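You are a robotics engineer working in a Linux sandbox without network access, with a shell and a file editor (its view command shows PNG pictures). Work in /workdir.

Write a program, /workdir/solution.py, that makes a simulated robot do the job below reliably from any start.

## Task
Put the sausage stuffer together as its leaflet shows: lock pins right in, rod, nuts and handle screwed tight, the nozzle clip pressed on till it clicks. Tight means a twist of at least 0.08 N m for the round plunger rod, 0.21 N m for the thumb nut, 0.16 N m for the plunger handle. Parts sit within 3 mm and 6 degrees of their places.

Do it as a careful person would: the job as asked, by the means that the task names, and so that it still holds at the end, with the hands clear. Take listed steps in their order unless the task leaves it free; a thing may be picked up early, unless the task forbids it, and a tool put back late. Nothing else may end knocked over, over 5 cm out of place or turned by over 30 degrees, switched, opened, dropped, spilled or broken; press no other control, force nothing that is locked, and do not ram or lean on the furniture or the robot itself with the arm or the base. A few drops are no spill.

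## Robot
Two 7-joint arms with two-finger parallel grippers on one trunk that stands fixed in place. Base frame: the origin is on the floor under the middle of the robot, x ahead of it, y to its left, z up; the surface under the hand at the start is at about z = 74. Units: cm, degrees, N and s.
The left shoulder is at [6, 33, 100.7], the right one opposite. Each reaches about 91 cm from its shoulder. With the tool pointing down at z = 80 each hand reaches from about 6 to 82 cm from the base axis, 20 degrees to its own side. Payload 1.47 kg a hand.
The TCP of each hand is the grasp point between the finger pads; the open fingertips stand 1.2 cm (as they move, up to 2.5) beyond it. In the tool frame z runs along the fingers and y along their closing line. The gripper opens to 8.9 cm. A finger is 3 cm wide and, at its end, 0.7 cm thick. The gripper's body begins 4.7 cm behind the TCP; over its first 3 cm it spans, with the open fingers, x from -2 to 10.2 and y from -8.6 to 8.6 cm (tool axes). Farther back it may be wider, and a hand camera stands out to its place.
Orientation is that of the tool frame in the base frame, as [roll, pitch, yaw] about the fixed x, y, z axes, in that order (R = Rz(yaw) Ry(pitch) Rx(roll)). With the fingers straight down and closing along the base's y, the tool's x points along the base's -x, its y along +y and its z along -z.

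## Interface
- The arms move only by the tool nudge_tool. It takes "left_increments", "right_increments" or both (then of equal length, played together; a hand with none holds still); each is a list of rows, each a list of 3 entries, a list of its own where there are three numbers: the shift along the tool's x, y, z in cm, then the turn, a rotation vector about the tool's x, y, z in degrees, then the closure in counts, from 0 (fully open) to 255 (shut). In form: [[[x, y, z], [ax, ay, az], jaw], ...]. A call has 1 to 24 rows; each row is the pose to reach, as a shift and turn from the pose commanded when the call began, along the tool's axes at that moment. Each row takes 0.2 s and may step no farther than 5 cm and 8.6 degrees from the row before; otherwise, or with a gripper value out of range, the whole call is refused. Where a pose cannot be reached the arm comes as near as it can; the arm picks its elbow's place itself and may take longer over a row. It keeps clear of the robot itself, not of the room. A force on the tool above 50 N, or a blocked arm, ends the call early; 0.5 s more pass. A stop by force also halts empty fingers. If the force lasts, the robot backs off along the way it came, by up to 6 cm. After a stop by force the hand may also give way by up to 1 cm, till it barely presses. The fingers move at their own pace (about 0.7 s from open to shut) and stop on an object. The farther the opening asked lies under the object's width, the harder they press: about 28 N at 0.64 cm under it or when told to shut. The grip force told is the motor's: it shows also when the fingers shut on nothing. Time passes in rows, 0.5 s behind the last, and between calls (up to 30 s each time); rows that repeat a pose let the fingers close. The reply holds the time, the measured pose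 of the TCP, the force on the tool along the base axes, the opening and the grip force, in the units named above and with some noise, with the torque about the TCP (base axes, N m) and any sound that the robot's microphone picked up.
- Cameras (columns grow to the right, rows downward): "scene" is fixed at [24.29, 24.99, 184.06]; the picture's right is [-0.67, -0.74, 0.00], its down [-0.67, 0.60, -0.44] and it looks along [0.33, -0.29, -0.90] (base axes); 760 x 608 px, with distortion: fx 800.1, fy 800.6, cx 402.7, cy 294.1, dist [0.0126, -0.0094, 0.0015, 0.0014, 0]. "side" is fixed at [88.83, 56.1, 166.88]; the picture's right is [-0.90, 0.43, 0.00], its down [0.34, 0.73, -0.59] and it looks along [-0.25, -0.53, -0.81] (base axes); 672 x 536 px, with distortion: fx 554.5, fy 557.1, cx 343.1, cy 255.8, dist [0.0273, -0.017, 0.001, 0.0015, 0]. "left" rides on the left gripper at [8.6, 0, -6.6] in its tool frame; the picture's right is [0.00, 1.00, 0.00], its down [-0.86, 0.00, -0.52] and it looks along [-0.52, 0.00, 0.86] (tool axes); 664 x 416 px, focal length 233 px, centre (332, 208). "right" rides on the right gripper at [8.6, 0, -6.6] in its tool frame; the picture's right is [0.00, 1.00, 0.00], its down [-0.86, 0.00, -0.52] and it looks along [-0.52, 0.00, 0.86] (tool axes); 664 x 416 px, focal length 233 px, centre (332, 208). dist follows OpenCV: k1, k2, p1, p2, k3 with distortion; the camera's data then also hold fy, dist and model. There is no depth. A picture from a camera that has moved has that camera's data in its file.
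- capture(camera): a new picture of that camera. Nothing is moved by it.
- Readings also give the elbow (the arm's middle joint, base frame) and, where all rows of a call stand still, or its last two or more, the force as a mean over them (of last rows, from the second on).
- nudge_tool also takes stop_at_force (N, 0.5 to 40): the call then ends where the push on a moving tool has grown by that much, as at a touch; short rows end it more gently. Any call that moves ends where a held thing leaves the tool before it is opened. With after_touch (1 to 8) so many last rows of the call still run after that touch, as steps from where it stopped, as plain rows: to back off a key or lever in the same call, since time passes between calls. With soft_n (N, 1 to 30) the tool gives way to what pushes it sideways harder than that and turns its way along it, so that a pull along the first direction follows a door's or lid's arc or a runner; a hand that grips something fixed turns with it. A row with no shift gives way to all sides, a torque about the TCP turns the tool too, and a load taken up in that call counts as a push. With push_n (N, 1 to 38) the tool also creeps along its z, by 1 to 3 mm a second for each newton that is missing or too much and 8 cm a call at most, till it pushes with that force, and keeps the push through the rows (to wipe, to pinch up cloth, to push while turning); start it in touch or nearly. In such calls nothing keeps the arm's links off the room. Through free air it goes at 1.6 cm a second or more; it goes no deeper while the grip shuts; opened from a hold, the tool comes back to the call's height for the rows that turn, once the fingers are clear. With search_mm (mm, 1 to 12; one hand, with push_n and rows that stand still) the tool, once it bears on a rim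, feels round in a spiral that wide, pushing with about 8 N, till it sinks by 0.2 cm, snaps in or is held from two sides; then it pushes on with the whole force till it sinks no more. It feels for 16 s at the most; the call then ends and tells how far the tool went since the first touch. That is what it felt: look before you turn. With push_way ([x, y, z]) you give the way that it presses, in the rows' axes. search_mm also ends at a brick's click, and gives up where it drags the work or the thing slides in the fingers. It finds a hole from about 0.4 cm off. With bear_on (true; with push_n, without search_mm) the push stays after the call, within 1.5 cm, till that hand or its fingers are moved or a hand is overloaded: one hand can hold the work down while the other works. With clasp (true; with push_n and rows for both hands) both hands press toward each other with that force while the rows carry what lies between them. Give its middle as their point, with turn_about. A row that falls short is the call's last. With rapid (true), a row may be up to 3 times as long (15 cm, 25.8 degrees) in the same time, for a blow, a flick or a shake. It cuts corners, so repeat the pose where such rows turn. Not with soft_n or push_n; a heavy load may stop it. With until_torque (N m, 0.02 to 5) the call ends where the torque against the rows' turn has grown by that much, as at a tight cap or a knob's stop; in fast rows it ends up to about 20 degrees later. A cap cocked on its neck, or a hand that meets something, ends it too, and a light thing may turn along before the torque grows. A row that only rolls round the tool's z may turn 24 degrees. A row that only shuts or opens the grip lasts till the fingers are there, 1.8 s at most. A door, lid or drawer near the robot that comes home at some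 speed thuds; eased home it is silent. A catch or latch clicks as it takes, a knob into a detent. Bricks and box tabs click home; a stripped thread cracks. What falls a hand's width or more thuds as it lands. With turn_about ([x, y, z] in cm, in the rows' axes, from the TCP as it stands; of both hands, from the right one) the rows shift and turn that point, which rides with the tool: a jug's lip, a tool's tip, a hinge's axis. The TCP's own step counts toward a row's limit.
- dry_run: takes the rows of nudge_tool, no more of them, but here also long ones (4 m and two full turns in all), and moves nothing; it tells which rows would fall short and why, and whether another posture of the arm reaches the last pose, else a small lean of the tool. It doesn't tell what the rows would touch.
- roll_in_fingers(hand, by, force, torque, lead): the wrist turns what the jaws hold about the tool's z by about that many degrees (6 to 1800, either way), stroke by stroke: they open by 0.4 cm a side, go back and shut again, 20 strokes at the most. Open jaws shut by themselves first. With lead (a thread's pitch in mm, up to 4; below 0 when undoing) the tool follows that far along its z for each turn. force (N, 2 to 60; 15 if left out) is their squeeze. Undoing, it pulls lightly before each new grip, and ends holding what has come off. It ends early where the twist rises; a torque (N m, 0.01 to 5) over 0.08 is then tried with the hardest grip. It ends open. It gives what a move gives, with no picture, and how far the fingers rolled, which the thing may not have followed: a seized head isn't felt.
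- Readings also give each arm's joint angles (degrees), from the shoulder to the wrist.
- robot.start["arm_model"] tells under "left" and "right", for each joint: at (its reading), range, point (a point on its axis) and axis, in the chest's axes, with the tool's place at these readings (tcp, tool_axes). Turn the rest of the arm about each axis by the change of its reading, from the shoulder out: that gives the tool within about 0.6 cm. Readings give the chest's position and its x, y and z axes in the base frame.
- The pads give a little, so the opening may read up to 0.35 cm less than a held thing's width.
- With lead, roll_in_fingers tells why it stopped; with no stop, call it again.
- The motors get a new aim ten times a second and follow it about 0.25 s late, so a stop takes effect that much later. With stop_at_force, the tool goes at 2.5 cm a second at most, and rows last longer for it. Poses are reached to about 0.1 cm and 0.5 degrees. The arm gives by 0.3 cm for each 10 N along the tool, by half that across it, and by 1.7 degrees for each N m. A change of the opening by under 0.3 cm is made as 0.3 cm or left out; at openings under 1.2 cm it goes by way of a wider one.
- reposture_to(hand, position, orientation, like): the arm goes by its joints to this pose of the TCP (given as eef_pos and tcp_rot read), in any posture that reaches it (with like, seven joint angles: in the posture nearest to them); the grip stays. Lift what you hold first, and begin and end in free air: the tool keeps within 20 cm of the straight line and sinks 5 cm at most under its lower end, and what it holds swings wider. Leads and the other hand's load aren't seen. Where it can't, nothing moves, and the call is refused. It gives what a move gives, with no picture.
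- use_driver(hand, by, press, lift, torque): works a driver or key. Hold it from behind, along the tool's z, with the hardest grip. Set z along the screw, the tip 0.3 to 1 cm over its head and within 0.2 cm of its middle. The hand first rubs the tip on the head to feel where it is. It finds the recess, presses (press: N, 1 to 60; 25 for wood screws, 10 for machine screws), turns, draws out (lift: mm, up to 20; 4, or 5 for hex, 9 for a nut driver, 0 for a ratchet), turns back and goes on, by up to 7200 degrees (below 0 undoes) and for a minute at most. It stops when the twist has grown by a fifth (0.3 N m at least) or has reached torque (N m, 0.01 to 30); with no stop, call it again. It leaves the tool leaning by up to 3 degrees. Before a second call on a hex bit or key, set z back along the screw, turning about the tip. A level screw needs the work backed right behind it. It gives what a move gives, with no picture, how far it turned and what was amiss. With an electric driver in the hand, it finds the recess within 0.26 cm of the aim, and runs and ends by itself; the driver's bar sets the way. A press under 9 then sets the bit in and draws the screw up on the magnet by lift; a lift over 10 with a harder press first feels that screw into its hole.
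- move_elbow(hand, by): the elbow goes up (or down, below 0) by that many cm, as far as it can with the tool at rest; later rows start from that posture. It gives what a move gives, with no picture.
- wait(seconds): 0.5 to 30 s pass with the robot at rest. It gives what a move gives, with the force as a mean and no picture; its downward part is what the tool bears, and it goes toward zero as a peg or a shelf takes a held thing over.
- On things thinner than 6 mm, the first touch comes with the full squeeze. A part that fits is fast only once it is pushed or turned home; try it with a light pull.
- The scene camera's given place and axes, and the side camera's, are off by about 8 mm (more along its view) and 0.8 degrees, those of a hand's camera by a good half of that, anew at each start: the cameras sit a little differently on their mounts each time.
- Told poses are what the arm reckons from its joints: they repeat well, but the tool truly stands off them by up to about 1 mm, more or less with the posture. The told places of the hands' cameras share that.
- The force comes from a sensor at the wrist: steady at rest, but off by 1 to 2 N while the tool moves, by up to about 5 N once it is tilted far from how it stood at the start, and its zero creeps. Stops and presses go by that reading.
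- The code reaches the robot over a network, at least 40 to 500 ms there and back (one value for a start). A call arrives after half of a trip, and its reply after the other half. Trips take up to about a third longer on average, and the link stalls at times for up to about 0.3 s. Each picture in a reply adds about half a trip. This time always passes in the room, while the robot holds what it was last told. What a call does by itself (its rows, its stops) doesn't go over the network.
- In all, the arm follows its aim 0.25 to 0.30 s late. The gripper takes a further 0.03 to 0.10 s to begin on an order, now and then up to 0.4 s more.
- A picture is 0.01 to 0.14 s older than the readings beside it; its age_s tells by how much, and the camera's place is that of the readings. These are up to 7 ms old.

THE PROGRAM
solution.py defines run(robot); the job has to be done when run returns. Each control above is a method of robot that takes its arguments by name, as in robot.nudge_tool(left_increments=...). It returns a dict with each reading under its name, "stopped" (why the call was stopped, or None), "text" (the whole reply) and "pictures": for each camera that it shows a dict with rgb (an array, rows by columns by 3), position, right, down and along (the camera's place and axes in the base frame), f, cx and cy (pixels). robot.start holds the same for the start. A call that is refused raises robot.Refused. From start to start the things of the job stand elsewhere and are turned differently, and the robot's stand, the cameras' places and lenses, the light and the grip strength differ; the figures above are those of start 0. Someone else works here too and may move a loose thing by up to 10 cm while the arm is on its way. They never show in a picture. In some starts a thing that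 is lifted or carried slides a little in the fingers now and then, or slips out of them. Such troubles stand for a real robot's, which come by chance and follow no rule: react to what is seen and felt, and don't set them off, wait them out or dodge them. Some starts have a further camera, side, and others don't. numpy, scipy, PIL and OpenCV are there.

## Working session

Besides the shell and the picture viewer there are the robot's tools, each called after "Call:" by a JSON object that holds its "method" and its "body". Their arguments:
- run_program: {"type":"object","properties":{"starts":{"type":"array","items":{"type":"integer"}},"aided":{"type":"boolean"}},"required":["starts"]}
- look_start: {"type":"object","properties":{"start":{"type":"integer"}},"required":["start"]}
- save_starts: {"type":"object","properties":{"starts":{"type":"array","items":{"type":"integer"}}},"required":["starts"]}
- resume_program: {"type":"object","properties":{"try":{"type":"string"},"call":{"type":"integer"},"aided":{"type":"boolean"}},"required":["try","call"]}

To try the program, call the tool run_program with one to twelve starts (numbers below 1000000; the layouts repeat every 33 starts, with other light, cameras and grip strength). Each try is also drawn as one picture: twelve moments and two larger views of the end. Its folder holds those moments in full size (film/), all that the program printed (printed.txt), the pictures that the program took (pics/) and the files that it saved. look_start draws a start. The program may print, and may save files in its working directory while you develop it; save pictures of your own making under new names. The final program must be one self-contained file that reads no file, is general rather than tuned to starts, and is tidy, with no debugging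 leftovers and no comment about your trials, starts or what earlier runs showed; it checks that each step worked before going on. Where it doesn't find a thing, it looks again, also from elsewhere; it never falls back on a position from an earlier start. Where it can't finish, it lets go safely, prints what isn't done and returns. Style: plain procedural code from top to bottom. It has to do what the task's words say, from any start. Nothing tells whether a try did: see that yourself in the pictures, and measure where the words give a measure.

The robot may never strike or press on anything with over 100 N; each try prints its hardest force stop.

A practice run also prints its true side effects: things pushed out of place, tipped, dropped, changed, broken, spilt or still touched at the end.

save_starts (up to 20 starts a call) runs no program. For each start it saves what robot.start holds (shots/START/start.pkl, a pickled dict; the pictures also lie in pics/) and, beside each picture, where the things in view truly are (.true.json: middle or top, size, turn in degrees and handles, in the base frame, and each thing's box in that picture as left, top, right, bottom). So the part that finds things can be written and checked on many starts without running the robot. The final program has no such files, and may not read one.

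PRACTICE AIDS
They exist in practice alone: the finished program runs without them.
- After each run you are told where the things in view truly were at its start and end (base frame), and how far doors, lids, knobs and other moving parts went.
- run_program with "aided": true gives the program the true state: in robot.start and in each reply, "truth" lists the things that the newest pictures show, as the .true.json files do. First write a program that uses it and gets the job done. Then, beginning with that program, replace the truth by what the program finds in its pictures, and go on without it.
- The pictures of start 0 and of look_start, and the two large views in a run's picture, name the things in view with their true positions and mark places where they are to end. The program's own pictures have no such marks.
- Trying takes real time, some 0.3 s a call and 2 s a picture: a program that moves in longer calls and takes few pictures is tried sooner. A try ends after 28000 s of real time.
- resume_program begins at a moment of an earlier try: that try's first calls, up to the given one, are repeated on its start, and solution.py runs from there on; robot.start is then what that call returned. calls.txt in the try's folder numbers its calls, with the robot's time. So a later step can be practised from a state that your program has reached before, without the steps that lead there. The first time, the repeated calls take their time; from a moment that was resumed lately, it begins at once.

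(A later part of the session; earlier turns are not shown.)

```bash
cd /workdir && wc -l src/*.py && cat src/90_run.py
```

```text
    17 src/00_head.py
   227 src/10_geom.py
   117 src/20_parts.py
   153 src/25_arm.py
   153 src/30_vision.py
   277 src/40_motion.py
   122 src/50_sight.py
   231 src/60_grasp.py
    54 src/65_survey.py
   268 src/66_locate.py
   318 src/70_handling.py
   322 src/80_steps.py
   139 src/90_run.py
  2398 total


# ---------------------------------------------------------------- the job

PATIENCE = 1500      # seconds after which a step that keeps going wrong is given up


def confirm(hand, name):
    """See that a part is on its seat, from more sides if the first look leaves a doubt."""
    views = [look(hand)]
    refit_machine(views[0])
    for second in (False, True):
        views += close_views(hand, apply(places[name], middle_of(name))) if second else []
        pose, share = refit(name, views, (0.25, 0.25, 0.25, 2, 2, 4))
        offset = apply(pose, middle_of(name)) - apply(seat_of(name), middle_of(name))
        if share > 0.4 and abs(offset).max() < 0.45 and angle_between(pose[:3, 2], Z) < 6:
            return
    not_fitted(name)


def bring_to_seat(name):
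    """Get a part on to its seat, and return the hand that holds it there or looks at it."""
    screwed = kind_of(name) in SCREWED and name not in fitted
    if name in places and entered(name, places[name]):
        hand = "left" if seat_of(name)[1, 3] >= 0 else "right"
        set_jaws(hand, WIDEST)
        if not screwed:
            close_views(hand, apply(places[name], middle_of(name)))
            return hand
        find_on_thread(hand, name)
        make_way_for(OTHER[hand])
        if name == "rod":
            hold_piston(OTHER[hand])
        return take_hold(name, [hand] if name == "rod" else HANDS)
    hand = fetch(name)
    if name == "rod":
        hold_piston(OTHER[hand])
    else:
        make_way_for(hand)
    sounds.clear()
    (start_thread if screwed else insert)(hand, name)
    return hand


def fit_part(name):
    kind, hand = kind_of(name), bring_to_seat(name)
    if hand in held:
        if kind in SCREWED:
            screw_tight(hand, name)
        if kind == "rod":
            draw_back(OTHER[hand])
            make_way_for(hand)
            centre_plunger(hand)
        if kind == "clip":
            bring(hand, shift(z=-1.7) @ load_pose(hand), 0.15, stop_at_force=24)
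        let_go(hand)
    note_fitted(name)
    if kind in ("gasket", "seal"):
        level_ring(hand, name)
    elif kind == "pin":
        push_pin_home(name)
    else:
        confirm(press_clip(hand) if kind == "clip" else hand, name)


def get_clear(hand):
    """Take a hand, and what it holds, back from whatever it is close to."""
    tool = arms[hand]["pose"]
    if hand in held:
        name = held[hand][0]
        if name == "base" or arms[hand]["threaded"]:
            let_go(hand)
            places[name] = levelled(places[name], BENCH + SEATS[name][2, 3])
            return
        way, offset = places["base"][:3, :3] @ way_of(name), load_pose(hand)[:3, 3] - seat_of(name)[:3, 3]
        if np.linalg.norm(np.cross(offset, way)) < 2:
            draw_out(hand, -way * max(0, TRAVELS[kind_of(name)] + 2 + offset @ way))
        elif arm_gap(hand, arms[hand]["joints"], obstacles()) < 1.5:
            glide(hand, shift(z=2) @ tool, 0.5, stop_at_force=8)
    elif lost or hand_gap(np.vstack([obstacles(), arm_solids(OTHER[hand])]), tool, arms[hand]["width"]) < 1.5:
        if apart(tool, rest_pose(hand)) > 2:
            draw_back(hand, 1.2 * (arms[hand]["jaw"] == 255))


def recover(start_afresh):
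    """Get the hands clear, and know again where each part is."""
    for hand in sorted(HANDS, key=lambda hand: hand in held):
        get_clear(hand)
    for hand in list(held) if start_afresh else ():
        set_down(hand)
    if lost or start_afresh:
        find_lost()


def keep_trying(step, *arguments):
    """Do a step; after each trouble put things in order and try it again. Returns whether it was done."""
    tried.clear()
    deadline = link["time"] + PATIENCE
    for attempt in range(8):
        try:
            if attempt and step is not survey:
                recover(attempt % 2 == 0)
            step(*arguments)
            return True
        except Exception as trouble:
            print(f"Trouble: {trouble}.")
            if "cannot be found" in str(trouble) or link["time"] > deadline:
                break
    return False


def finish():
    """Leave nothing in the hands and take them well clear."""
    for hand in HANDS:
        with contextlib.suppress(Trouble, link["robot"].Refused):
            get_clear(hand)
    for hand in sorted(HANDS, key=lambda hand: -arms[hand]["pose"][0, 3]):
        with contextlib.suppress(Trouble, link["robot"].Refused):
            if hand in held:
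                set_down(hand)
        with contextlib.suppress(Trouble, link["robot"].Refused):
            if hand in held:
                glide(hand, shift(z=BENCH - arms[hand]["pose"][2, 3]) @ arms[hand]["aim"], 0.5, stop_at_force=3)
                let_go(hand)
            travel(hand, rest_pose(hand))


def run(robot):
    link["robot"] = robot
    take_readings(robot.start)
    for hand in HANDS:
        learn_wood(hand, robot.start["pictures"][hand])
    find_wall(view_from("right", robot.start["pictures"]["right"]))
    left = list(STEPS)
    if keep_trying(survey) and keep_trying(bring_base_near):
        while left and keep_trying(fit_part, left[0]):
            left.pop(0)
    finish()
    print("Not done: " + ", ".join(left) + "." if left else "The sausage stuffer is put together.")
```

```bash
cd /workdir && cat src/70_handling.py
```

```text
# ---------------------------------------------------------------- taking and putting

def grasp(name, grip, spread=ON_BENCH):
    """Go to a part, look at it once more, and close the fingers on it."""
    hand = grip["hand"]
    tried.append((name, hand, grip["tool"][:3, 2] + grip["tool"][:3, 0]))
    set_jaws(hand, grip["opening"])
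    travel(hand, grip["tool"] @ shift(z=-STANDOFF), grip["posture"])
    pose, share = look_again(name, look(hand), spread)
    if share > 0.35:
        places[name] = pose
    elif spread != IN_AIR:
        note_lost(name, places[name])
        raise Trouble(f"the {name} is not where it was")
    tool = places[name] @ inverse(grip["grip"])
    if apart(grip["tool"], tool) > 1.5:
        raise Trouble(f"the {name} has moved")
    glide(hand, tool @ shift(z=1 - STANDOFF))
    if not glide(hand, tool, 0.5, stop_at_force=8):
        raise Trouble(f"the fingers met something on their way to the {name}")
    set_jaws(hand, 0)
    if not -0.5 < arms[hand]["width"] - grip["width"] < 0.4:
        set_jaws(hand, grip["opening"])
        raise Trouble(f"the fingers did not close on the {name} as they should")
    arms[hand].update(gripped=arms[hand]["width"], threaded=False)


def note_grip(name, grip):
    offset = (inverse(arms[grip["hand"]]["pose"]) @ places.pop(name))[:3, 3] - grip["grip"][:3, 3]
    held[grip["hand"]] = name, shift(offset[0], 0, offset[2]) @ grip["grip"]


def take(name, grip):
    """Pick a part up and see how it lies in the fingers."""
    hand = grip["hand"]
    make_way_for(hand)
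    grasp(name, grip)
    note_grip(name, grip)
    if not draw_out(hand, lift_of(name) * Z):
        raise Trouble(f"the {name} does not come away")
    check_grip(look(hand))


def draw_out(hand, offset):
    """Move the part in the hand by an offset, or leave it where it is if something holds it. Returns whether it came."""
    start = arms[hand]["aim"]
    if glide(hand, shift(*offset) @ start, 0.5, stop_at_force=12) or not arms[hand]["stopped"]:
        return True
    glide(hand, start, 0.3, stop_at_force=20)
    let_go(hand)
    return False


def check_grip(view):
    """Note how the part lies in the fingers. Returns whether it has slid in them or cannot be made out."""
    hand = view["hand"]
    name, before = held[hand]
    grip, share = refit_held(view)
    if share < 0.8:
        far, better = refit_held(view, SWUNG if share < 0.4 else SLID, 30, 1)
        across = np.linalg.norm(np.cross((far - grip)[:3, 3], unit(MOUNT[:3, 3])))
        if better > share + (0.13 if across > 0.3 else 0.25):
            grip, share = far, better
    if share < 0.3:
        return True
    held[hand] = name, grip
    change = step_between(before, grip)
    return np.linalg.norm(change[:3]) > 0.7 or np.linalg.norm(change[3:]) > 6


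def grip_of(hand):
    return {"grip": held[hand][1], "width": arms[hand]["width"], "opening": min(arms[hand]["width"] + 1.2, WIDEST)}


def draw_back(hand, opening=1.2):
    """Open the fingers by so much and draw them back."""
    set_jaws(hand, arms[hand]["width"] + opening)
    glide(hand, arms[hand]["aim"] @ shift(z=-STANDOFF), 0.8)


def let_go(hand):
    name, grip = held.pop(hand)
    places[name] = arms[hand]["pose"] @ grip
    draw_back(hand, 0.65 if kind_of(name) in ("pin", "seal", "gasket") else 1.2)


def hand_over(giver, plan):
    """Pass a part to the other hand."""
    taker, name = OTHER[giver], held[giver][0]
    make_way_for(giver)
    travel(giver, plan["place"] @ inverse(held[giver][1]), plan["offering"])
    check_grip(look(giver))
    load = held.pop(giver)
    places[name] = arms[giver]["pose"] @ load[1]
    try:
        grasp(name, dict(plan, tool=places[name] @ inverse(plan["grip"])), IN_AIR)
    except Trouble:
        lost.pop(name, None)
        places.pop(name, None)
        held[giver] = load
        raise
    note_grip(name, plan)
    draw_back(giver)
    check_grip(look(taker))
    make_way_for(taker)


def work_room(base):
    """The room that the hands need round the base and under the nozzle."""
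    return moved_solids(joined(box((-7.5, 7.5), (-12.5, 12.5), (0, 6)), box((-16, 0), (-4, 4), (0, 6)))["solids"], base)


def free_spots(name, rest, keep_free):
    """Poses on the open bench for a part that is to lie so, in several headings."""
    solids, spots = np.vstack([solids_of(other for other in places if other != name), keep_free]), []
    side = np.clip(places[name][1, 3], -20, 20) if name in places else 0
    headings = turned(name, [rest])
    for pose in headings[::1 + len(headings) // 9]:
        options, chosen = [], []
        for x, y in itertools.product(range(36, 70, 3), range(-33, 40, 3)):
            balls = placed(part_skin(kind_of(name)), shift(x, y) @ pose)
            space = gap(solids, balls) if balls[:, 0].min() > 31 and balls[:, 1].min() > ROOM["wall"] + 9 else 0
            options += [(2 * (4 - space) + np.hypot(x - 48, y - side) / 10, x, y)] if space > 1.5 else []
        for cost, x, y in sorted(options):
            if len(chosen) < (3 if len(headings) > 1 else 8) and all(np.hypot(x - u, y - v) > 8 for _, u, v in chosen):
                chosen.append((cost, x, y))
        spots += [(cost, shift(x, y) @ pose) for cost, x, y in chosen]
    return spots


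def good_spots(name, rest, base, keep_free):
    """Free spots, each with the cost of fitting the part from there when its turn has come, the best first."""
    spots, rated, now, costs = free_spots(name, rest, np.vstack([keep_free, work_room(base)])), [], dict(places), {}

    def afterwards(hand, grip):
        if (hand, grip_key(grip)) not in costs:
            costs[hand, grip_key(grip)] = seating(hand, name, grip)[0]
        return costs[hand, grip_key(grip)]

    places.update({step: base @ SEATS[step] for step in ("base",) + STEPS[:STEPS.index(name)] if step not in fitted})
    for cost, spot in spots:
        places[name] = spot
        grip = choose_grip(name, afterwards)
        rated.append((cost / 2 + (grip["total"] if grip else 20 + abs(spot[1, 3]) / 3 + 4 * abs(spot[0, 2])), spot))
    places.clear()
    places.update(now)
    return sorted(rated, key=lambda pair: pair[0])


def spot_groups(name, rests, base, keep_free):
    """Groups of spots for a part, each with its cost; those of the handiest rest and the least cost come first."""
    for rest in rests:
        rated = good_spots(name, rest, base, keep_free)
        for start, end in ((0, 2), (2, 6), (6, 40)):
            if rated[start:end]:
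                yield rated[start][0], [spot for _, spot in rated[start:end]]


def laying(hand, name, grip, spots):
    """The best of these spots for a part so gripped, with the fingers closing level: cost, pose and posture."""
    goals = [spot @ twin for spot in spots for twin in SYMMETRIES[kind_of(name)] if abs((spot @ twin @ inverse(grip["grip"]))[2, 1]) < 0.3]
    return leaving(hand, name, grip, goals[::1 + len(goals) // 25 * 2], 2.5 * Z)


def put_down(hand, spots):
    """Lay the part in the hand on the best of these spots."""
    name = held[hand][0]
    make_way_for(hand)
    for _ in range(3):
        _, spot, posture = laying(hand, name, grip_of(hand), spots)
        if spot is None:
            raise Trouble(f"there is nowhere to put the {name} down")
        travel(hand, shift(z=2.5) @ spot @ inverse(held[hand][1]), posture)
        if not check_grip(look(hand)):
            break
    glide(hand, shift(z=0.6) @ spot @ inverse(held[hand][1]), 0.8, stop_at_force=5)
    glide(hand, shift(z=-0.3) @ spot @ inverse(held[hand][1]), 0.2, stop_at_force=3)
    let_go(hand)
    places[name] = spot
    places[name], share = look_again(name, look(hand))
    if share < 0.4:
        note_lost(name, spot)
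        raise Trouble(f"the {name} did not stay where it was put")


def move_part(name, rests, base, keep_free, limit=np.inf):
    """Move a loose part to a free spot that costs less than the limit. Returns whether there was a way."""
    for cost, spots in spot_groups(name, rests, base, keep_free):
        grip = choose_grip(name, lambda hand, grip: laying(hand, name, grip, spots)[0]) if cost < limit else None
        if grip and grip["total"] < 9:
            take(name, grip)
            put_down(grip["hand"], spots)
            return True
    return False


def put_aside(name, base, keep_free):
    if not move_part(name, [resting(name, places[name])], base, keep_free):
        raise Trouble(f"the {name} cannot be moved out of the way")


def set_down(hand):
    """Lay down the part in the hand."""
    name = held[hand][0]
    groups = spot_groups(name, rests_of(name) + [resting(name, load_pose(hand))], places["base"], solids_of([]))
    put_down(hand, next((spots for _, spots in groups if laying(hand, name, grip_of(hand), spots)[0] < 9), []))


def loose_parts():
    return [name for name in places if name in SEATS and name not in ["base"] + fitted]


def plan_pickup(name, without=()):
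    """The best grip for a part: to fit it at once, else to pass it to the other hand."""
    grip = choose_grip(name, lambda hand, grip: seating(hand, name, grip)[0], without=without)
    if grip is None and kind_of(name) in PASSED:
        wanted = {hand: seating_grips(OTHER[hand], name) for hand in HANDS}
        grip = choose_grip(name, lambda hand, grip: meeting(hand, grip, wanted[hand])["total"], without=without)
    return grip


def pick_up(name):
    """Take a part, or its twin if that is easier to get at; or else clear the way to it, or lay it down better."""
    for twin in [other for other in loose_parts() if kind_of(other) == kind_of(name) and other != name] + [name]:
        grip = plan_pickup(name)
        if grip:
            break
        places[name], places[twin] = places[twin], places[name]
    if grip:
        if grip["total"] < 7.5 or kind_of(name) in LONG or not move_part(name, rests_of(name)[:1], places["base"], solids_of([]), grip["total"] - 2):
            take(name, grip)
        return
    movable = [other for other in loose_parts() if other != name and kind_of(other) not in LONG]
    movable.sort(key=lambda other: gap(solids_of([other]), np.r_[places[name][:3, 3] - (6, 0, 0), 20][None]))
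    if move_part(name, rests_of(name), places["base"], solids_of([]), 20):
        return
    for without in [[other] for other in movable[:3]] + [movable]:
        grip = plan_pickup(name, without) or choose_grip(name, lambda hand, grip: 0, without=without)
        if grip:
            hand = joined(pad_shape(grip["opening"]), linkage_shape(grip["opening"]), HOUSING, CAMERA, tube(6, -40, -15))
            needed = np.vstack([moved_solids(hand["solids"], grip["tool"] @ shift(z=-back)) for back in (0, STANDOFF)])
            spaces = {other: gap(needed, placed(part_skin(kind_of(other)), places[other])) for other in without}
            if spaces and min(spaces.values()) < 1:
                return put_aside(min(spaces, key=spaces.get), places["base"], needed)
    if not move_part(name, rests_of(name), places["base"], solids_of([])):
        raise Trouble(f"no hand can get at the {name}")


def fetch(name):
    """Get a part into a hand so that it can be fitted, and return that hand."""
    for _ in range(7):
        hand, part = next(((hand, held[hand][0]) for hand in held), (None, None))
        if hand is None:
            pick_up(name)
        elif part == name and seating(hand, name, grip_of(hand))[0] < np.inf:
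            return hand
        else:
            plan = meeting(hand, grip_of(hand), seating_grips(OTHER[hand], name) if part == name and kind_of(name) in PASSED else [])
            if plan["total"] < np.inf:
                hand_over(hand, plan)
            else:
                set_down(hand)
    raise Trouble(f"no hand gets a good grip on the {name}")


def swept_by_base(goal):
    step = step_between(places["base"], goal)
    plate = box((-6.6, 6.6), (-10.8, 10.8), (0, 6))["solids"]
    return np.vstack([moved_solids(plate, stepped(places["base"], step * share)) for share in np.linspace(0, 1, 5)])


def in_the_way(solids, space):
    return [name for name in places if name != "base" and gap(solids, placed(part_skin(kind_of(name)), places[name])) < space]


def base_goal():
    """Where both hands reach down on to the finished stuffer, with the least clearing up to get it there."""
    best = np.inf, None
    for x, y in itertools.product(range(56, 67), range(-8, 11)):
        goal = shift(x, y, places["base"][2, 3])
        cost = np.linalg.norm(goal[:2, 3] - places["base"][:2, 3]) / 10
        spare = np.array([spare_reach(hand, goal @ shift(z=29.3) @ DOWN) for hand in HANDS])
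        cost += np.sum(3.5 * ramp(spare, 3.8, 0.3) ** 2 + 20 * (spare < 0.4))
        if cost < best[0]:
            swept = swept_by_base(goal)
            cost += sum(1 if name in SEATS else 0.5 for name in in_the_way(swept, 2.2)) + 99 * any(name not in SEATS for name in in_the_way(swept, 0.8))
            best = min(best, (cost, goal), key=lambda pair: pair[0])
    return best[1]


def bring_base_near():
    """The base is too heavy to lift, so it is slid along the bench."""
    for hand in list(held):
        set_down(hand)
    goal = base_goal()
    if apart(places["base"], goal) < 1.5:
        return
    swept = swept_by_base(goal)
    for name in loose_parts():
        if name in in_the_way(np.vstack([swept, work_room(goal)]) if name == "clip" else swept, 2.2):
            put_aside(name, goal, swept)
    way = [stepped(places["base"], step_between(places["base"], goal) * share) for share in (0.25, 0.5, 0.75, 1)]
    grip = choose_grip("base", lambda hand, grip: sum(leaving(hand, "base", grip, [pose], 0 * Z)[0] for pose in way) / 4)
    if grip is None:
        raise Trouble("no hand can slide the base nearer")
    hand = grip["hand"]
    make_way_for(hand)
    grasp("base", grip)
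    held[hand] = "base", inverse(arms[hand]["pose"]) @ places.pop("base")
    glide(hand, goal @ inverse(held[hand][1]), 0.6)
    let_go(hand)
    places["base"] = levelled(places["base"], goal[2, 3])
    places["base"], share = look_again("base", look(hand))
    if share < 0.5:
        note_lost("base", places["base"])
        raise Trouble("the base is not where it was slid to")
```

```bash
cd /workdir && cat src/80_steps.py
```

```text
# ---------------------------------------------------------------- bringing a part to its seat

GUIDES = {"seal": ["piston"], "rod": ["piston"], "crossbar": ["post 1", "post 2"], "nut 1": ["post 1"], "nut 2": ["post 2"], "handle": ["rod"]}
ASIDE = {"crossbar": 4.5, "handle": 3.0, "nut": 2.5, "clip": 1.8}      # held so far aside, the part does not hide where it goes
ENTERED = {"post": 2.0, "clip": 0.95}      # so far from its seat, the part is surely on its way in
LEAD_IN = {"rod": 0.55, "nut": 0.47, "handle": 0.72}      # so far it sinks over its stud till the thread bears


def load_pose(hand):
    return arms[hand]["pose"] @ held[hand][1]


def bring(hand, pose, pace, **options):
    """Glide so that the part in the hand comes to a pose."""
    return glide(hand, pose @ inverse(held[hand][1]), pace, **options)


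def guided_seat(name):
    """A part's seat, shifted as far as the parts that it goes on to stand off theirs."""
    offsets = [places[guide][:3, 3] - seat_of(guide)[:3, 3] for guide in GUIDES.get(name, ["base"])]
    return shift(*np.mean(offsets, axis=0)[:2]) @ seat_of(name)


def line_up(hand, name):
    """Hold a part just short of where it goes in. Returns its goal, as this hand's camera sees it, and the way in."""
    kind, way = kind_of(name), places["base"][:3, :3] @ way_of(name)
    _, goal, posture = seating(hand, name, grip_of(hand))
    if goal is None:
        raise Trouble(f"the {name} lies badly in the fingers")
    on_seat = inverse(seat_of(name)) @ goal
    entry = TRAVELS[kind] - SHORT.get(kind, 0)
    side = (goal @ inverse(held[hand][1]))[:3, 1] * (1, 1, 0)
    side = places["base"][:3, 0] if kind == "clip" else side
    side = ASIDE.get(kind, 0) * side * (-1 if side @ (goal[:3, 3] - SHOULDERS[hand]) > 0 else 1)
    dead_ends.append((name, hand))
    travel(hand, shift(*side - max(entry + 2, 2.5) * way) @ goal @ inverse(held[hand][1]), posture)
    dead_ends.pop()
    hover = -max((2.7 if kind == "barrel" else entry) + 0.7, 0.7) * way
    for attempt in range(4):
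        view = look(hand)
        if check_grip(view):
            raise Trouble(f"the {name} has slid in the fingers")
        if (attempt == 0 or name not in GUIDES) and 0 < refit_machine(view) < 0.3:
            note_lost("base", places["base"])
            raise Trouble("the base is not where it was")
        for guide in GUIDES.get(name, ()) if attempt == 0 or kind not in ASIDE else ():
            refit_top(guide, view)
        goal = guided_seat(name) @ on_seat
        error = step_between(shift(*hover) @ goal, load_pose(hand))
        if attempt and np.linalg.norm(error[:3]) < 0.3:
            break
        if not bring(hand, shift(*hover) @ goal, 0.8, stop_at_force=5):
            raise Trouble(f"the {name} met something on its way")
    bring(hand, shift(*hover) @ goal, 0.8, stop_at_force=5)
    return goal, way


def insert(hand, name):
    """Put the part in the hand on its seat, feeling round for the way in where it catches."""
    kind = kind_of(name)
    goal, way = line_up(hand, name)
    bring(hand, shift(*(0 if kind in SHORT else 0.3) * way) @ goal, 0.15, stop_at_force=4)
    for width in (3, 5, None):
        offset = (goal - load_pose(hand))[:3, 3]
        if np.linalg.norm(np.cross(offset, way)) > 0.9:
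            break
        if offset @ way < ENTERED.get(kind, 0.4):
            if kind == "pin" and offset @ way > -0.4:
                bring(hand, shift(*(offset @ way + 0.8) * way) @ load_pose(hand), 0.15, stop_at_force=4)
            return
        if width and kind not in ("gasket", "seal", "piston"):
            nudge(hand, [np.zeros(6)] * 2, push_n=8, search_mm=width, push_way=(way @ arms[hand]["aim"][:3, :3]).tolist())
    raise Trouble(f"the {name} did not go in")


def start_thread(hand, name):
    """Set the part in the hand on its stud: feel the stud's end off centre, then find the place where the part sinks lower."""
    kind, (goal, _) = kind_of(name), line_up(hand, name)
    round_about = [radius * turn(z=angle)[:2, 0] for radius, first in ((0.16, 0), (0.32, 30)) for angle in range(first, 360, 60)]
    heights = []
    for offset in [0.5 * arms[hand]["aim"][:2, 1], (0, 0)] + round_about:
        bring(hand, shift(*offset, TRAVELS[kind] + 0.4) @ goal, 0.4, stop_at_force=8)
        bring(hand, shift(*offset, 0.2) @ goal, 0.15, stop_at_force=4)
        heights.append(load_pose(hand)[2, 3] - goal[2, 3])
        if len(heights) > 1 and abs(max(heights) - heights[-1] - LEAD_IN[kind]) < 0.22 and heights[-1] < TRAVELS[kind] - 0.1:
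            arms[hand]["threaded"] = True
            return
    raise Trouble(f"the {name} did not go on to its thread")


def entered(name, pose):
    """Whether a part that lies so is on its seat or on its way in."""
    kind, offset = kind_of(name), inverse(seat_of(name)) @ pose
    short = -offset[:3, 3] @ way_of(name)
    aside = np.linalg.norm(offset[:3, 3] + short * way_of(name))
    tilt = angle_between(offset[:3, :3] @ way_of(name), way_of(name))
    if kind in SCREWED:
        return tilt < 20 and aside < 1.0 and -0.6 < short < 2.0
    return tilt < (15 if kind in SHORT else 6) and aside < 0.7 and -0.6 < short < (0.95 if kind == "clip" else 0.4) + SHORT.get(kind, 0)


def note_fitted(name):
    places[name] = guided_seat(name)
    fitted.extend({name} - set(fitted))


def not_fitted(name):
    fitted.remove(name)
    note_lost(name, places[name])
    raise Trouble(f"the {name} is not on its seat")


def seen_on_seat(hand, name, spread=(0.25, 0.25, 0.25, 3, 3, 0)):
    """Look at a fitted part. Returns its pose in the axes of its seat, and how well the picture shows it."""
    view = look(hand)
    refit_machine(view)
    pose, share = refit(name, [view], spread)
    return inverse(seat_of(name)) @ pose, share


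def press(hand, tool, posture, back, force):
    """Push with the fingers from the offset back towards a pose. Returns how far short of it they stop."""
    make_way_for(hand)
    travel(hand, shift(*back) @ tool, posture)
    glide(hand, shift(*-(0.2 + 0.055 * force) * unit(back)) @ tool, 0.2, stop_at_force=force)
    short = (arms[hand]["pose"][:3, 3] - tool[:3, 3]) @ unit(back)
    glide(hand, shift(*back + 1.5 * Z) @ tool, 0.8)
    return short


def level_ring(hand, name):
    """Press a ring down where it has caught on its way."""
    thickness, width = {"gasket": (0.58, 8.35), "seal": (0.78, 6.75)}[name]
    for _ in range(4):
        pose, share = seen_on_seat(hand, name)
        if share < 0.35 or np.hypot(*pose[:2, 3]) > 1.0:
            break
        if pose[2, 3] + width / 2 * np.hypot(*pose[:2, 2]) < 0.3:
            return
        top = seat_of(name) @ shift(*pose[:2, 3], thickness + fingertip(width)) @ turn(z=heading(pose[:3, 2]))
        tools = [(abs(wrapped(angle - 90, 180)) / 15, top @ turn(z=angle) @ DOWN) for angle in range(0, 360, 30)]
        hand, tool, posture = choose_touch(tools, 3 * Z, width, [name, "piston", "base"])
        set_jaws(hand, width)
        press(hand, tool, posture, 3 * Z, 7)
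    not_fitted(name)


def push_pin_home(name):
    """The fingers that hold a pin cannot follow it right in, so a fingertip pushes it the rest of the way and feels where it stops."""
    seat = seat_of(name)
    tools = [(abs(swing) / 30 + abs(tilt - 35) / 30, seat @ turn(z=swing) @ DOWN @ turn(y=-tilt) @ shift(1.5, 0, -fingertip(0)))
             for tilt in (25, 35, 45) for swing in (0, 20, -20)]
    hand, tool, posture = choose_touch(tools, -3 * seat[:3, 0], 0, [name])
    set_jaws(hand, 0)
    for force, height in ((8, 0), (14, 0.3), (14, -0.3)):
        short = press(hand, shift(z=height) @ tool, posture, -3 * seat[:3, 0], force)
        if short < -0.35:
            not_fitted(name)
        if short < 0.35:
            return
    raise Trouble(f"the {name} does not go right in")


def press_clip(hand):
    """If the clip has not clicked under the fingers that held it, press it on with a fingertip."""
    top = seat_of("clip") @ shift(0.2, 0, 1.38)
    tools = [(abs(tilt - 35) / 20, top @ shift(z=0.7 * np.sin(np.radians(tilt))) @ turn(y=-tilt) @ DOWN @ turn(z=spin) @ shift(z=-fingertip(0)))
             for tilt in (35, 45, 55) for spin in (90, -90)]
    for force in (25, 30, 36, None):
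        if any("snap" in sound or "click" in sound for sound in sounds):
            return hand
        if force:
            hand, tool, posture = choose_touch(tools, 2 * Z - places["base"][:3, 0] / 4, 0, ["clip"])
            set_jaws(hand, 0)
            press(hand, tool, posture, 2 * Z - places["base"][:3, 0] / 4, force)
            set_jaws(hand, 7)
    raise Trouble("the clip does not click")


# ---------------------------------------------------------------- screwing

TIGHT = {"rod": 0.08, "nut": 0.21, "handle": 0.16}
PITCH = {"rod": 0.1, "nut": 0.125, "handle": 0.1}
ROLL_LIMIT = 160
GIVE = 0.07         # cm that the arm gives along the tool for each newton


def rolled(hand):
    """How far the last joint stands from the middle of its range; clockwise seen from above counts up."""
    return SIGNS[hand][6] * arms[hand]["joints"][6]


def roll(hand, angle, sink=0.0, pace=23.5, **options):
    count = int(np.ceil(abs(angle) / pace)) or 1
    return nudge(hand, [np.array([0, 0, sink, 0, 0, angle]) * row / count for row in range(1, count + 1)], **options)


def twist(hand):
    return arms[hand]["torque"][2]


def upright(hand, place):
    """The tool's pose at a place, pointing straight down and turned as it is now."""
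    return aimed(place, -Z, arms[hand]["aim"][:3, 0])


def regrip(hand, name, place):
    """Open the fingers, turn the wrist back and close them again. Returns the twist that is read with no load."""
    back = rolled(hand) + ROLL_LIMIT
    set_jaws(hand, arms[hand]["gripped"] + 1.3)
    if name == "handle":
        back = max(back, 0) // 180 * 180
        glide(hand, upright(hand, place + 2.4 * Z), 1.3)
    roll(hand, -back)
    unloaded = twist(hand)
    there = glide(hand, upright(hand, place), 0.7, stop_at_force=8)
    if there:
        set_jaws(hand, 0)
    if not there or abs(arms[hand]["width"] - arms[hand]["gripped"]) > 0.45:
        raise Trouble(f"the fingers lost their hold on the {name}")
    return unloaded


def bear_down(hand, force):
    """Nothing keeps the plunger from turning with its handle but the friction under the piston, which grows with this push."""
    wanted = arms[hand]["force"][2] + force
    for _ in range(1 + force // 10):
        nudge(hand, [np.array([0, 0, GIVE * (wanted - arms[hand]["force"][2]), 0, 0, 0])] * 2)


def tighten(hand, name, place):
    """Turn on in small steps till the twist is well above what is asked, or something slips above it."""
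    unloaded, twists, tight = regrip(hand, name, place), [0.0], TIGHT[kind_of(name)]
    if name == "handle":
        bear_down(hand, 22)
        unloaded = max(unloaded, twist(hand))
    while len(twists) < 20 and np.mean(twists[-2:]) < 1.5 * tight:
        nudge(hand, [np.array([0, 0, 0, 0, 0, 4.0])] * 2)
        twists.append(twist(hand) - unloaded)
    if name == "handle":
        glide(hand, upright(hand, place))
    return len(twists) < 20 or np.mean(twists[-6:]) > 1.15 * tight


def align_handle(hand, place):
    """Turn the tight handle on, and the plunger with it, till it lies along the crossbar."""
    angle = (heading(load_pose(hand)[:3, 0]) - heading(places["base"][:3, 0])) % 180
    for _ in range(2):
        regrip(hand, "handle", place)
        roll(hand, angle / 2, pace=12)


def screw_tight(hand, name):
    """Screw on the part in the hand, which has entered its thread."""
    kind = kind_of(name)
    place = np.r_[load_pose(hand)[:2, 3], arms[hand]["pose"][2, 3]]
    lowest = place[2] + min(0, seat_of(name)[2, 3] - load_pose(hand)[2, 3]) - 0.1
    for _ in range(26):
        regrip(hand, name, place)
        angle = min(ROLL_LIMIT - rolled(hand), 180 if kind == "handle" else 320)
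        sink, before = PITCH[kind] * angle / 360, rolled(hand)
        if kind == "handle":
            bear_down(hand, 5)
        stopped = roll(hand, angle, sink, until_torque=0.065)["stopped"]
        place[2] = max(lowest, place[2] - sink * (rolled(hand) - before) / angle)
        if (stopped or place[2] == lowest) and tighten(hand, name, place):
            return align_handle(hand, place) if kind == "handle" else None
    raise Trouble(f"the {name} does not come tight")


def take_hold(name, hands):
    """Grip a part again that stands on its thread, and return the hand."""
    def room(hand, grip):
        return crowding(arm_solids(OTHER[hand]), [grip["tool"], grip["tool"] @ shift(z=-STANDOFF)], WIDEST) if on_axis(grip) else np.inf

    grip = choose_grip(name, room, hands)
    if grip is None:
        raise Trouble(f"no hand can turn the {name}")
    grasp(name, grip, (0.2, 0.2, 0.2, 0, 0, 5))
    note_grip(name, grip)
    arms[grip["hand"]]["threaded"] = True
    return grip["hand"]


def find_on_thread(hand, name):
    """See how high a part stands on its thread, and how it is turned."""
    views = close_views(hand, apply(seat_of(name), middle_of(name)))
    poses = [guided_seat(name) @ shift(z=0.3) @ turn(z=angle) for angle in range(0, 180, 15 if name == "handle" else 180)]
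    pose, share = best_judged(name, poses, views, (0.2, 0.2, 0.4, 0, 0, 8))
    if share < 0.45:
        note_lost(name, places[name])
        raise Trouble(f"the {name} has come off its thread")
    places[name] = pose


def hold_piston(hand):
    """Grip the piston's hub so that the other hand has room to turn the rod."""
    sweep = moved_solids(joined(tube(4, 20, 23), tube(7.5, 23, 28), tube(11.5, 28, 60))["solids"], places["base"])
    grip = choose_grip("piston", lambda hand, grip: crowding(sweep, [grip["tool"]], grip["opening"]) if grip["width"] < 5 else np.inf, [hand], ("seal",))
    if grip is None:
        raise Trouble("no hand can hold the piston")
    make_way_for(hand)
    grasp("piston", grip, (0.2, 0.2, 0.02, 0, 0, 0))


def centre_plunger(hand):
    """The barrel fits closely, so the plunger is lifted by its rod and set down in the very middle."""
    for _ in range(4):
        view = look(hand)
        refit_machine(view)
        refit_top("piston", view)
        offset = (places["piston"] - seat_of("piston"))[:2, 3]
        if np.linalg.norm(offset) < 0.11:
            break
        start = arms[hand]["aim"]
        glide(hand, shift(z=0.5) @ start)
        glide(hand, shift(*-offset, 0.5) @ start)
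        glide(hand, shift(*-offset, -0.2) @ start, 0.15, stop_at_force=3)
        places["piston"] = seat_of("piston")
    places["seal"] = guided_seat("seal")
```

```bash
cd /workdir && cat src/50_sight.py src/30_vision.py
```

```text
# ---------------------------------------------------------------- looking

ON_BENCH = (0.5, 0.5, 0.03, 0, 0, 5)
IN_AIR = (0.25, 0.25, 0.25, 1, 1, 1)
IN_FINGERS = (0.3, 0.05, 0.15, 0.7, 3, 1.5)
SLID = (0.7, 0.02, 0.7, 0.2, 1, 0.3)
SWUNG = (0.7, 0.05, 0.7, 0.7, 18, 1.5)


def look(hand):
    picture = link["robot"].capture(camera=hand)["pictures"][hand]
    return view_from(hand, picture)


def view_from(hand, picture):
    tool = arms[hand]["pose"].copy()
    tool[:3, :3] = Rotation.from_matrix(np.c_[picture["right"], picture["down"], picture["along"]]).as_matrix() @ MOUNT[:3, :3].T
    view = make_view(hand, picture, tool, arms[hand]["width"])
    view["robot"] = np.vstack([hand_solids(hand, tool), arm_solids(OTHER[hand])])
    return view


def fit_pose(model, pose, views, others, spread, frame, tries=1, trust=1):
    """Improve a pose, the less the more it is trusted, by a step along the frame's axes. Returns it and the share of edges that it meets."""
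    blinds = [np.vstack([others, view["robot"]]) for view in views]
    spread = (np.array(spread) + 1e-5) / trust

    def changed(numbers):
        return stepped(frame, numbers) @ np.linalg.inv(frame) @ pose

    def scenes(numbers):
        return [(view, camera_of(view), model, changed(numbers), blind) for view, blind in zip(views, blinds)]

    results = [fit(scenes, spread, (5, 3, 2, 2))]
    for first in np.random.default_rng(0).normal(size=(tries - 1, 6)):
        results.append(fit(scenes, spread, (14, 10, 7, 5, 3, 2, 2), first * spread * trust * (len(results) > 1)))
    most = max(count for _, _, count in results) + 1
    scores = [share * min(1.0, 1.5 * count / most) - 0.004 * trust * np.linalg.norm(numbers / spread) for numbers, share, count in results]
    numbers, share, _ = results[np.argmax(scores)]
    return changed(numbers), share


def refit(name, views, spread=ON_BENCH, tries=6):
    """Where the pictures show a thing that is near its known place."""
    return fit_pose(shape_of(name), places[name], views, solids_of(other for other in places if other != name), spread,
                    shift(*apply(places[name], middle_of(name))), tries)


def refit_group(names, view, spread, riders=()):
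    """Move a thing and those that are set into it to where the picture shows them. Returns how well it does; zero if they are out of sight."""
    group = joined(*(moved(shape_of(name), places[name]) for name in names))
    level, others = shift(z=BENCH - places[names[0]][2, 3]), solids_of(name for name in places if name not in names)
    if len(outline(view, group, level, np.vstack([others, view["robot"]]))["points"]) < 40:
        return 0.0
    change, share = fit_pose(group, level, [view], others, spread, places[names[0]], 3)
    if share > 0.4:
        places.update({name: change @ places[name] for name in {*names, *riders}})
    return share


def refit_machine(view):
    plain = [name for name in fitted if kind_of(name) in ("gasket", "barrel", "post")]
    return refit_group(["base"] + plain, view, (0.15, 0.15, 0.05, 0, 0, 0.5), fitted)


def refit_top(name, view):
    """Where the upper end of a fitted part stands; it may be loose on its seat, or lean."""
    names = [name] + ["crossbar"] * (kind_of(name) == "post" and "crossbar" in fitted)
    model = joined(*(moved(shape_of(part), seat_of(part)) for part in names))
    top = apply(seat_of(name), 2 * middle_of(name))
    model["edges"] = model["edges"][np.linalg.norm(model["edges"][:, :3] - top, axis=1) < 6.2 - 1.7 * (len(names) - 1)]
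    change, share = fit_pose(model, shift(*(places[name] - seat_of(name))[:2, 3]), [view], solids_of(other for other in places if other not in names),
                             (0.2, 0.2, 0, 0, 0, 0), places["base"], 6)
    if share > 0.45:
        places[name] = change @ seat_of(name)
    return share


def refit_held(view, spread=IN_FINGERS, tries=8, trust=3):
    """How the picture shows the part lying in the fingers."""
    hand, tool = view["hand"], view["tool"]
    name, grip = held[hand]
    fingers = moved_solids(joined(pad_shape(view["width"]), linkage_shape(view["width"]))["solids"], tool)
    pose, share = fit_pose(shape_of(name), tool @ grip, [dict(view, robot=fingers)], solids_of(places), spread,
                           tool @ shift(z=fingertip(view["width"]) - 0.8), tries, trust)
    return inverse(tool) @ pose, share


def finger_edges(width):
    """The edges of the finger pads that the hand's own camera sees."""
    y, tip = width / 2 + 0.015, fingertip(width) - 0.2
    edges = []
    for side in SIDES:
        edges += [straight_edge((-1.43, side * y, tip - 3.4), (-1.43, side * y, tip - 0.4), (0, -side, 0), (-1, 0, 0), 0, BLACK),
                  straight_edge((-1.1, side * y, tip), (1.1, side * y, tip), (0, -side, 0), (0, 0, 1), 0, BLACK),
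                  straight_edge((1.47, side * (y + 0.05), tip + 0.05), (1.47, side * (y + 0.45), tip + 0.05), (1, 0, 0), (0, 0, 1), 0, BLACK)]
    return shape(edges)


def calibrate(views):
    """Find how the cameras sit on the hands, from pictures of the base and of the fingers."""
    start, others = dict(mounts), solids_of(name for name in places if name != "base")
    pads = [finger_edges(view["width"]) for view in views]
    blinds = [np.vstack([others, view["robot"]]) for view in views]

    def scenes(numbers):
        mount = {hand: stepped(start[hand], numbers[6 * k:6 * k + 6]) for k, hand in enumerate(HANDS, 1)}
        base = stepped(places["base"], numbers[:6])
        return [scene for view, edges, blind in zip(views, pads, blinds) for camera in [view["tool"] @ mount[view["hand"]]]
                for scene in ((view, camera, SHAPES["base"], base, blind), (view, camera, edges, view["tool"], others[:0]))]

    numbers, share, _ = fit(scenes, (1, 1, 0.05, 1e-4, 1e-4, 3) + (0.3, 0.3, 0.3, 0.5, 0.5, 0.5) * 2, (12, 9, 6, 4, 3, 2, 2))
    places["base"] = stepped(places["base"], numbers[:6])
    mounts.update({hand: stepped(start[hand], numbers[6 * k:6 * k + 6]) for k, hand in enumerate(HANDS, 1)})
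    return share


def viewpoint(point, distance, bearing, slant, roll=0):
    """The tool's pose from which its camera looks at a point, along a bearing and so far off the vertical."""
    return shift(*point) @ turn(z=bearing) @ turn(y=180 - slant) @ turn(z=roll + 90) @ shift(z=-distance) @ inverse(MOUNT)


# ---------------------------------------------------------------- pictures
# A view holds a hand camera's picture, the tool's pose and the opening when it was taken.

MOUNT = shift(8.62, 0, -6.6) @ turn(y=-31.1) @ turn(z=90)
mounts = {hand: MOUNT for hand in HANDS}
wood_tints = {}


def tints(rgb):
    """Red over green, green over blue and brightness, all as logarithms."""
    logs = np.log(cv2.GaussianBlur(rgb.astype(np.float32), (0, 0), 0.6) + 6)
    return logs[..., 0] - logs[..., 1], logs[..., 1] - logs[..., 2], logs[..., 1]


def learn_wood(hand, picture):
    """The bench fills most of the first picture; all colours are judged against it."""
    warm, yellow, _ = (plane[40:230, 130:530].ravel() for plane in tints(picture["rgb"]))
    tint = np.median(warm), np.median(yellow)
    for width in (0.15, 0.1, 0.06):
        near = np.hypot(warm - tint[0], yellow - tint[1]) < width
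        tint = np.median(warm[near]), np.median(yellow[near])
    wood_tints[hand] = tint


def colour_maps(hand, rgb):
    """For each colour of the kit, how much each pixel looks like it."""
    warm, yellow, light = tints(rgb)
    warm, yellow = warm - wood_tints[hand][0], yellow - wood_tints[hand][1]
    wood = (np.hypot(warm, yellow) < 0.11).astype(np.float32)
    level = np.median(light[wood > 0]) if wood.sum() > 500 else np.percentile(light, 70)
    total, weight = (cv2.resize(cv2.GaussianBlur(cv2.resize(plane, (42, 26), interpolation=cv2.INTER_AREA), (0, 0), 3),
                                wood.shape[::-1]) for plane in (wood * light, wood))
    light = light - (total + 0.05 * level) / (weight + 0.05)
    red = ramp(warm, 0.15, 0.55) * ramp(yellow, 0.4, 0.15)
    blue = ramp(-warm - yellow, 0.7, 1.2)
    black = ramp(-light - yellow, 0.6, 1.3) * ramp(warm, 0.3, 0.12) * (1 - blue)
    grey = ramp(-yellow, 0.1, 0.26) * ramp(warm, 0.15, 0) * (1 - blue)
    white = grey * ramp(light, -0.35, 0.05)
    return np.dstack([0 * red, red, ramp(yellow, 0.15, 0.65), blue, black, white, grey * (1 - black)]).astype(np.float32)


def make_view(hand, picture, tool, width):
    rgb = cv2.GaussianBlur(picture["rgb"].astype(np.float32), (0, 0), 0.5)
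    shades = np.dstack([rgb.mean(2), 1.6 * (rgb[..., 0] - rgb[..., 1]), 1.6 * (rgb[..., 1] - rgb[..., 2])])
    return {"hand": hand, "tool": tool, "width": width, "shades": shades, "colours": colour_maps(hand, picture["rgb"]),
            "f": picture["f"], "centre": np.array([picture["cx"], picture["cy"]]) - 0.5}


def camera_of(view):
    return view["tool"] @ mounts[view["hand"]]


def pixels_of(view, seen):
    """The pixels of points that are given in the camera's axes."""
    return view["centre"] + view["f"] * seen[..., :2] / np.maximum(seen[..., 2:], 0.1)


def sample(image, pixels):
    flat = pixels.reshape(len(pixels), -1, 2).astype(np.float32)
    values = cv2.remap(image, flat, None, cv2.INTER_LINEAR, borderMode=cv2.BORDER_REPLICATE)
    return values.reshape(pixels.shape[:-1] + image.shape[2:])


def outline(view, model, pose, others, camera=None, thin=1):
    """The model's edge points that the camera can see, with their outward normals in the picture."""
    into_camera = inverse(camera_of(view) if camera is None else camera) @ pose
    eye = inverse(into_camera)[:3, 3]
    edges = model["edges"][::thin]
    sight = unit(eye - edges[:, :3])
    first, second = (edges[:, 6:9] * sight).sum(1), (edges[:, 9:12] * sight).sum(1)
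    smooth = ~edges[:, 6:12].any(1)
    rim = smooth | ((first > 0) != (second > 0))
    keep = rim | ((np.minimum(first, second) > 0.15) & (edges[:, 12] < 0.12))
    edges, sight, rim, smooth = edges[keep], sight[keep], rim[keep], smooth[keep]
    faces = edges[:, 6:9] + edges[:, 9:12]
    out = unit(np.cross(edges[:, 3:6], sight))
    out[(out * faces).sum(1) < 0] *= -1
    square = np.cross(edges[:, 3:6], np.cross(eye - edges[:, :3], edges[:, 3:6]))
    lean = np.minimum(edges[:, 12:13] / np.linalg.norm(square, axis=1, keepdims=True), 0.99)
    out = np.sqrt(1 - lean ** 2) * out + lean * unit(square)
    points = edges[:, :3] + edges[:, 12:13] * np.where(rim[:, None], out, unit(faces))
    seen = apply(into_camera, points)
    pixels = pixels_of(view, seen)
    along = pixels_of(view, apply(into_camera, points + 0.01 * edges[:, 3:6])) - pixels
    normals = unit(along[:, ::-1] * (1, -1))
    normals[(normals * (pixels_of(view, apply(into_camera, points + 0.01 * out)) - pixels)).sum(1) < 0] *= -1
    keep = (seen[:, 2] > 1) & (pixels > 4).all(1) & (pixels < np.array(view["shades"].shape[1::-1]) - 5).all(1)
    keep &= np.linalg.norm(np.cross(edges[:, 3:6], sight), axis=1) > 0.25
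    keep[keep] = ~hidden(model["solids"], eye, points[keep] + 0.03 * sight[keep])
    keep[keep] = ~hidden(moved_solids(others, inverse(pose)), eye, points[keep] + 0.2 * sight[keep], margin=-0.03)
    free = rim.copy()
    free[keep] &= ~hidden(model["solids"], eye, points[keep] + 0.12 * out[keep], beyond=3)
    return {"points": points[keep], "pixels": pixels[keep], "normals": normals[keep], "free": free[keep],
            "colour": np.where(free, edges[:, 13], STEEL)[keep].astype(int)}


def match_edges(view, edge, reach):
    """For each edge point, where along its normal the picture has an edge, and how clear that is."""
    offsets = np.arange(-reach - 2, reach + 2.1, 0.5)
    across = edge["normals"][:, None, ::-1] * (1, -1)
    line = edge["pixels"][:, None] + offsets[:, None] * edge["normals"][:, None]
    shades = sum(sample(view["shades"], line + side * across) for side in (-1.2, 0, 1.2)) / 3
    slope = np.linalg.norm(shades[:, 2:] - shades[:, :-2], axis=2)
    peak = (slope[:, 3:-3] >= slope[:, 2:-4]) & (slope[:, 3:-3] > slope[:, 4:-2])
    sharp = slope[:, 3:-3] - 0.35 * (slope[:, :-6] + slope[:, 6:])
    clear = np.maximum(sharp, 0) / (shades[:, 4:-4, 0] + 12)
    clear = clear / (clear + 0.06)
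    for colour in set(edge["colour"]) - {STEEL}:
        rows = edge["colour"] == colour
        likeness = sample(np.ascontiguousarray(view["colours"][..., colour]), line[rows])
        clear[rows] *= 0.3 + 0.9 * np.clip(likeness[:, :-8] - likeness[:, 8:], -0.2, 0.8)
    best = (peak * clear * np.exp(-0.5 * (offsets[4:-4] / reach) ** 2)).argmax(1)
    rows = np.arange(len(best))
    before, at, after = (slope[rows, best + k] for k in (2, 3, 4))
    fine = np.clip(0.25 * (after - before) / np.maximum(2 * at - before - after, 1e-6), -0.25, 0.25)
    return offsets[4:-4][best] + fine, (peak * clear)[rows, best]


def fit(scenes, spread, reaches, first=0.0):
    """Find the numbers that bring modelled edges onto the pictured ones.

    scenes(numbers) lists (view, camera, model, pose, other solids); the numbers are expected
    within their spread of zero. Returns them, the share of edges met, and their count.
    """
    spread = np.asarray(spread, float)
    numbers, share, count = first + np.zeros(len(spread)), 0.0, 0
    for reach in reaches:
        now = scenes(numbers)
        nudged = [scenes(numbers + 1e-3 * row) for row in np.eye(len(spread))]
        slopes, misses, weights = [], [], []
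        for index, (view, camera, model, pose, others) in enumerate(now):
            edge = outline(view, model, pose, others, camera)
            if len(edge["points"]) < 4:
                continue
            miss, clear = match_edges(view, edge, reach)
            moves = [pixels_of(view, apply(inverse(scene[index][1]) @ scene[index][3], edge["points"])) - edge["pixels"]
                     for scene in nudged]
            slopes.append((np.array(moves) * edge["normals"]).sum(2).T / 1e-3)
            misses.append(miss)
            weights.append(clear ** 2)
        if not slopes:
            return numbers, 0.0, 0
        slopes, misses, weights = np.vstack(slopes), np.hstack(misses), np.hstack(weights)
        step = np.zeros(len(spread))
        for scale in np.linspace(reach, max(0.5, reach / 5), 5):
            trust = weights / (1 + ((misses - slopes @ step) / scale) ** 2) ** 2
            step = np.linalg.solve((slopes.T * trust) @ slopes + np.diag(spread ** -2), slopes.T @ (trust * misses) - numbers / spread ** 2)
        numbers = numbers + step
        count = len(misses)
        share = np.sum(ramp(np.sqrt(weights), 0.15, 0.5) * ramp(abs(misses - slopes @ step), 1.6, 0.8)) / max(count, 24)
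    return numbers, share, count
```

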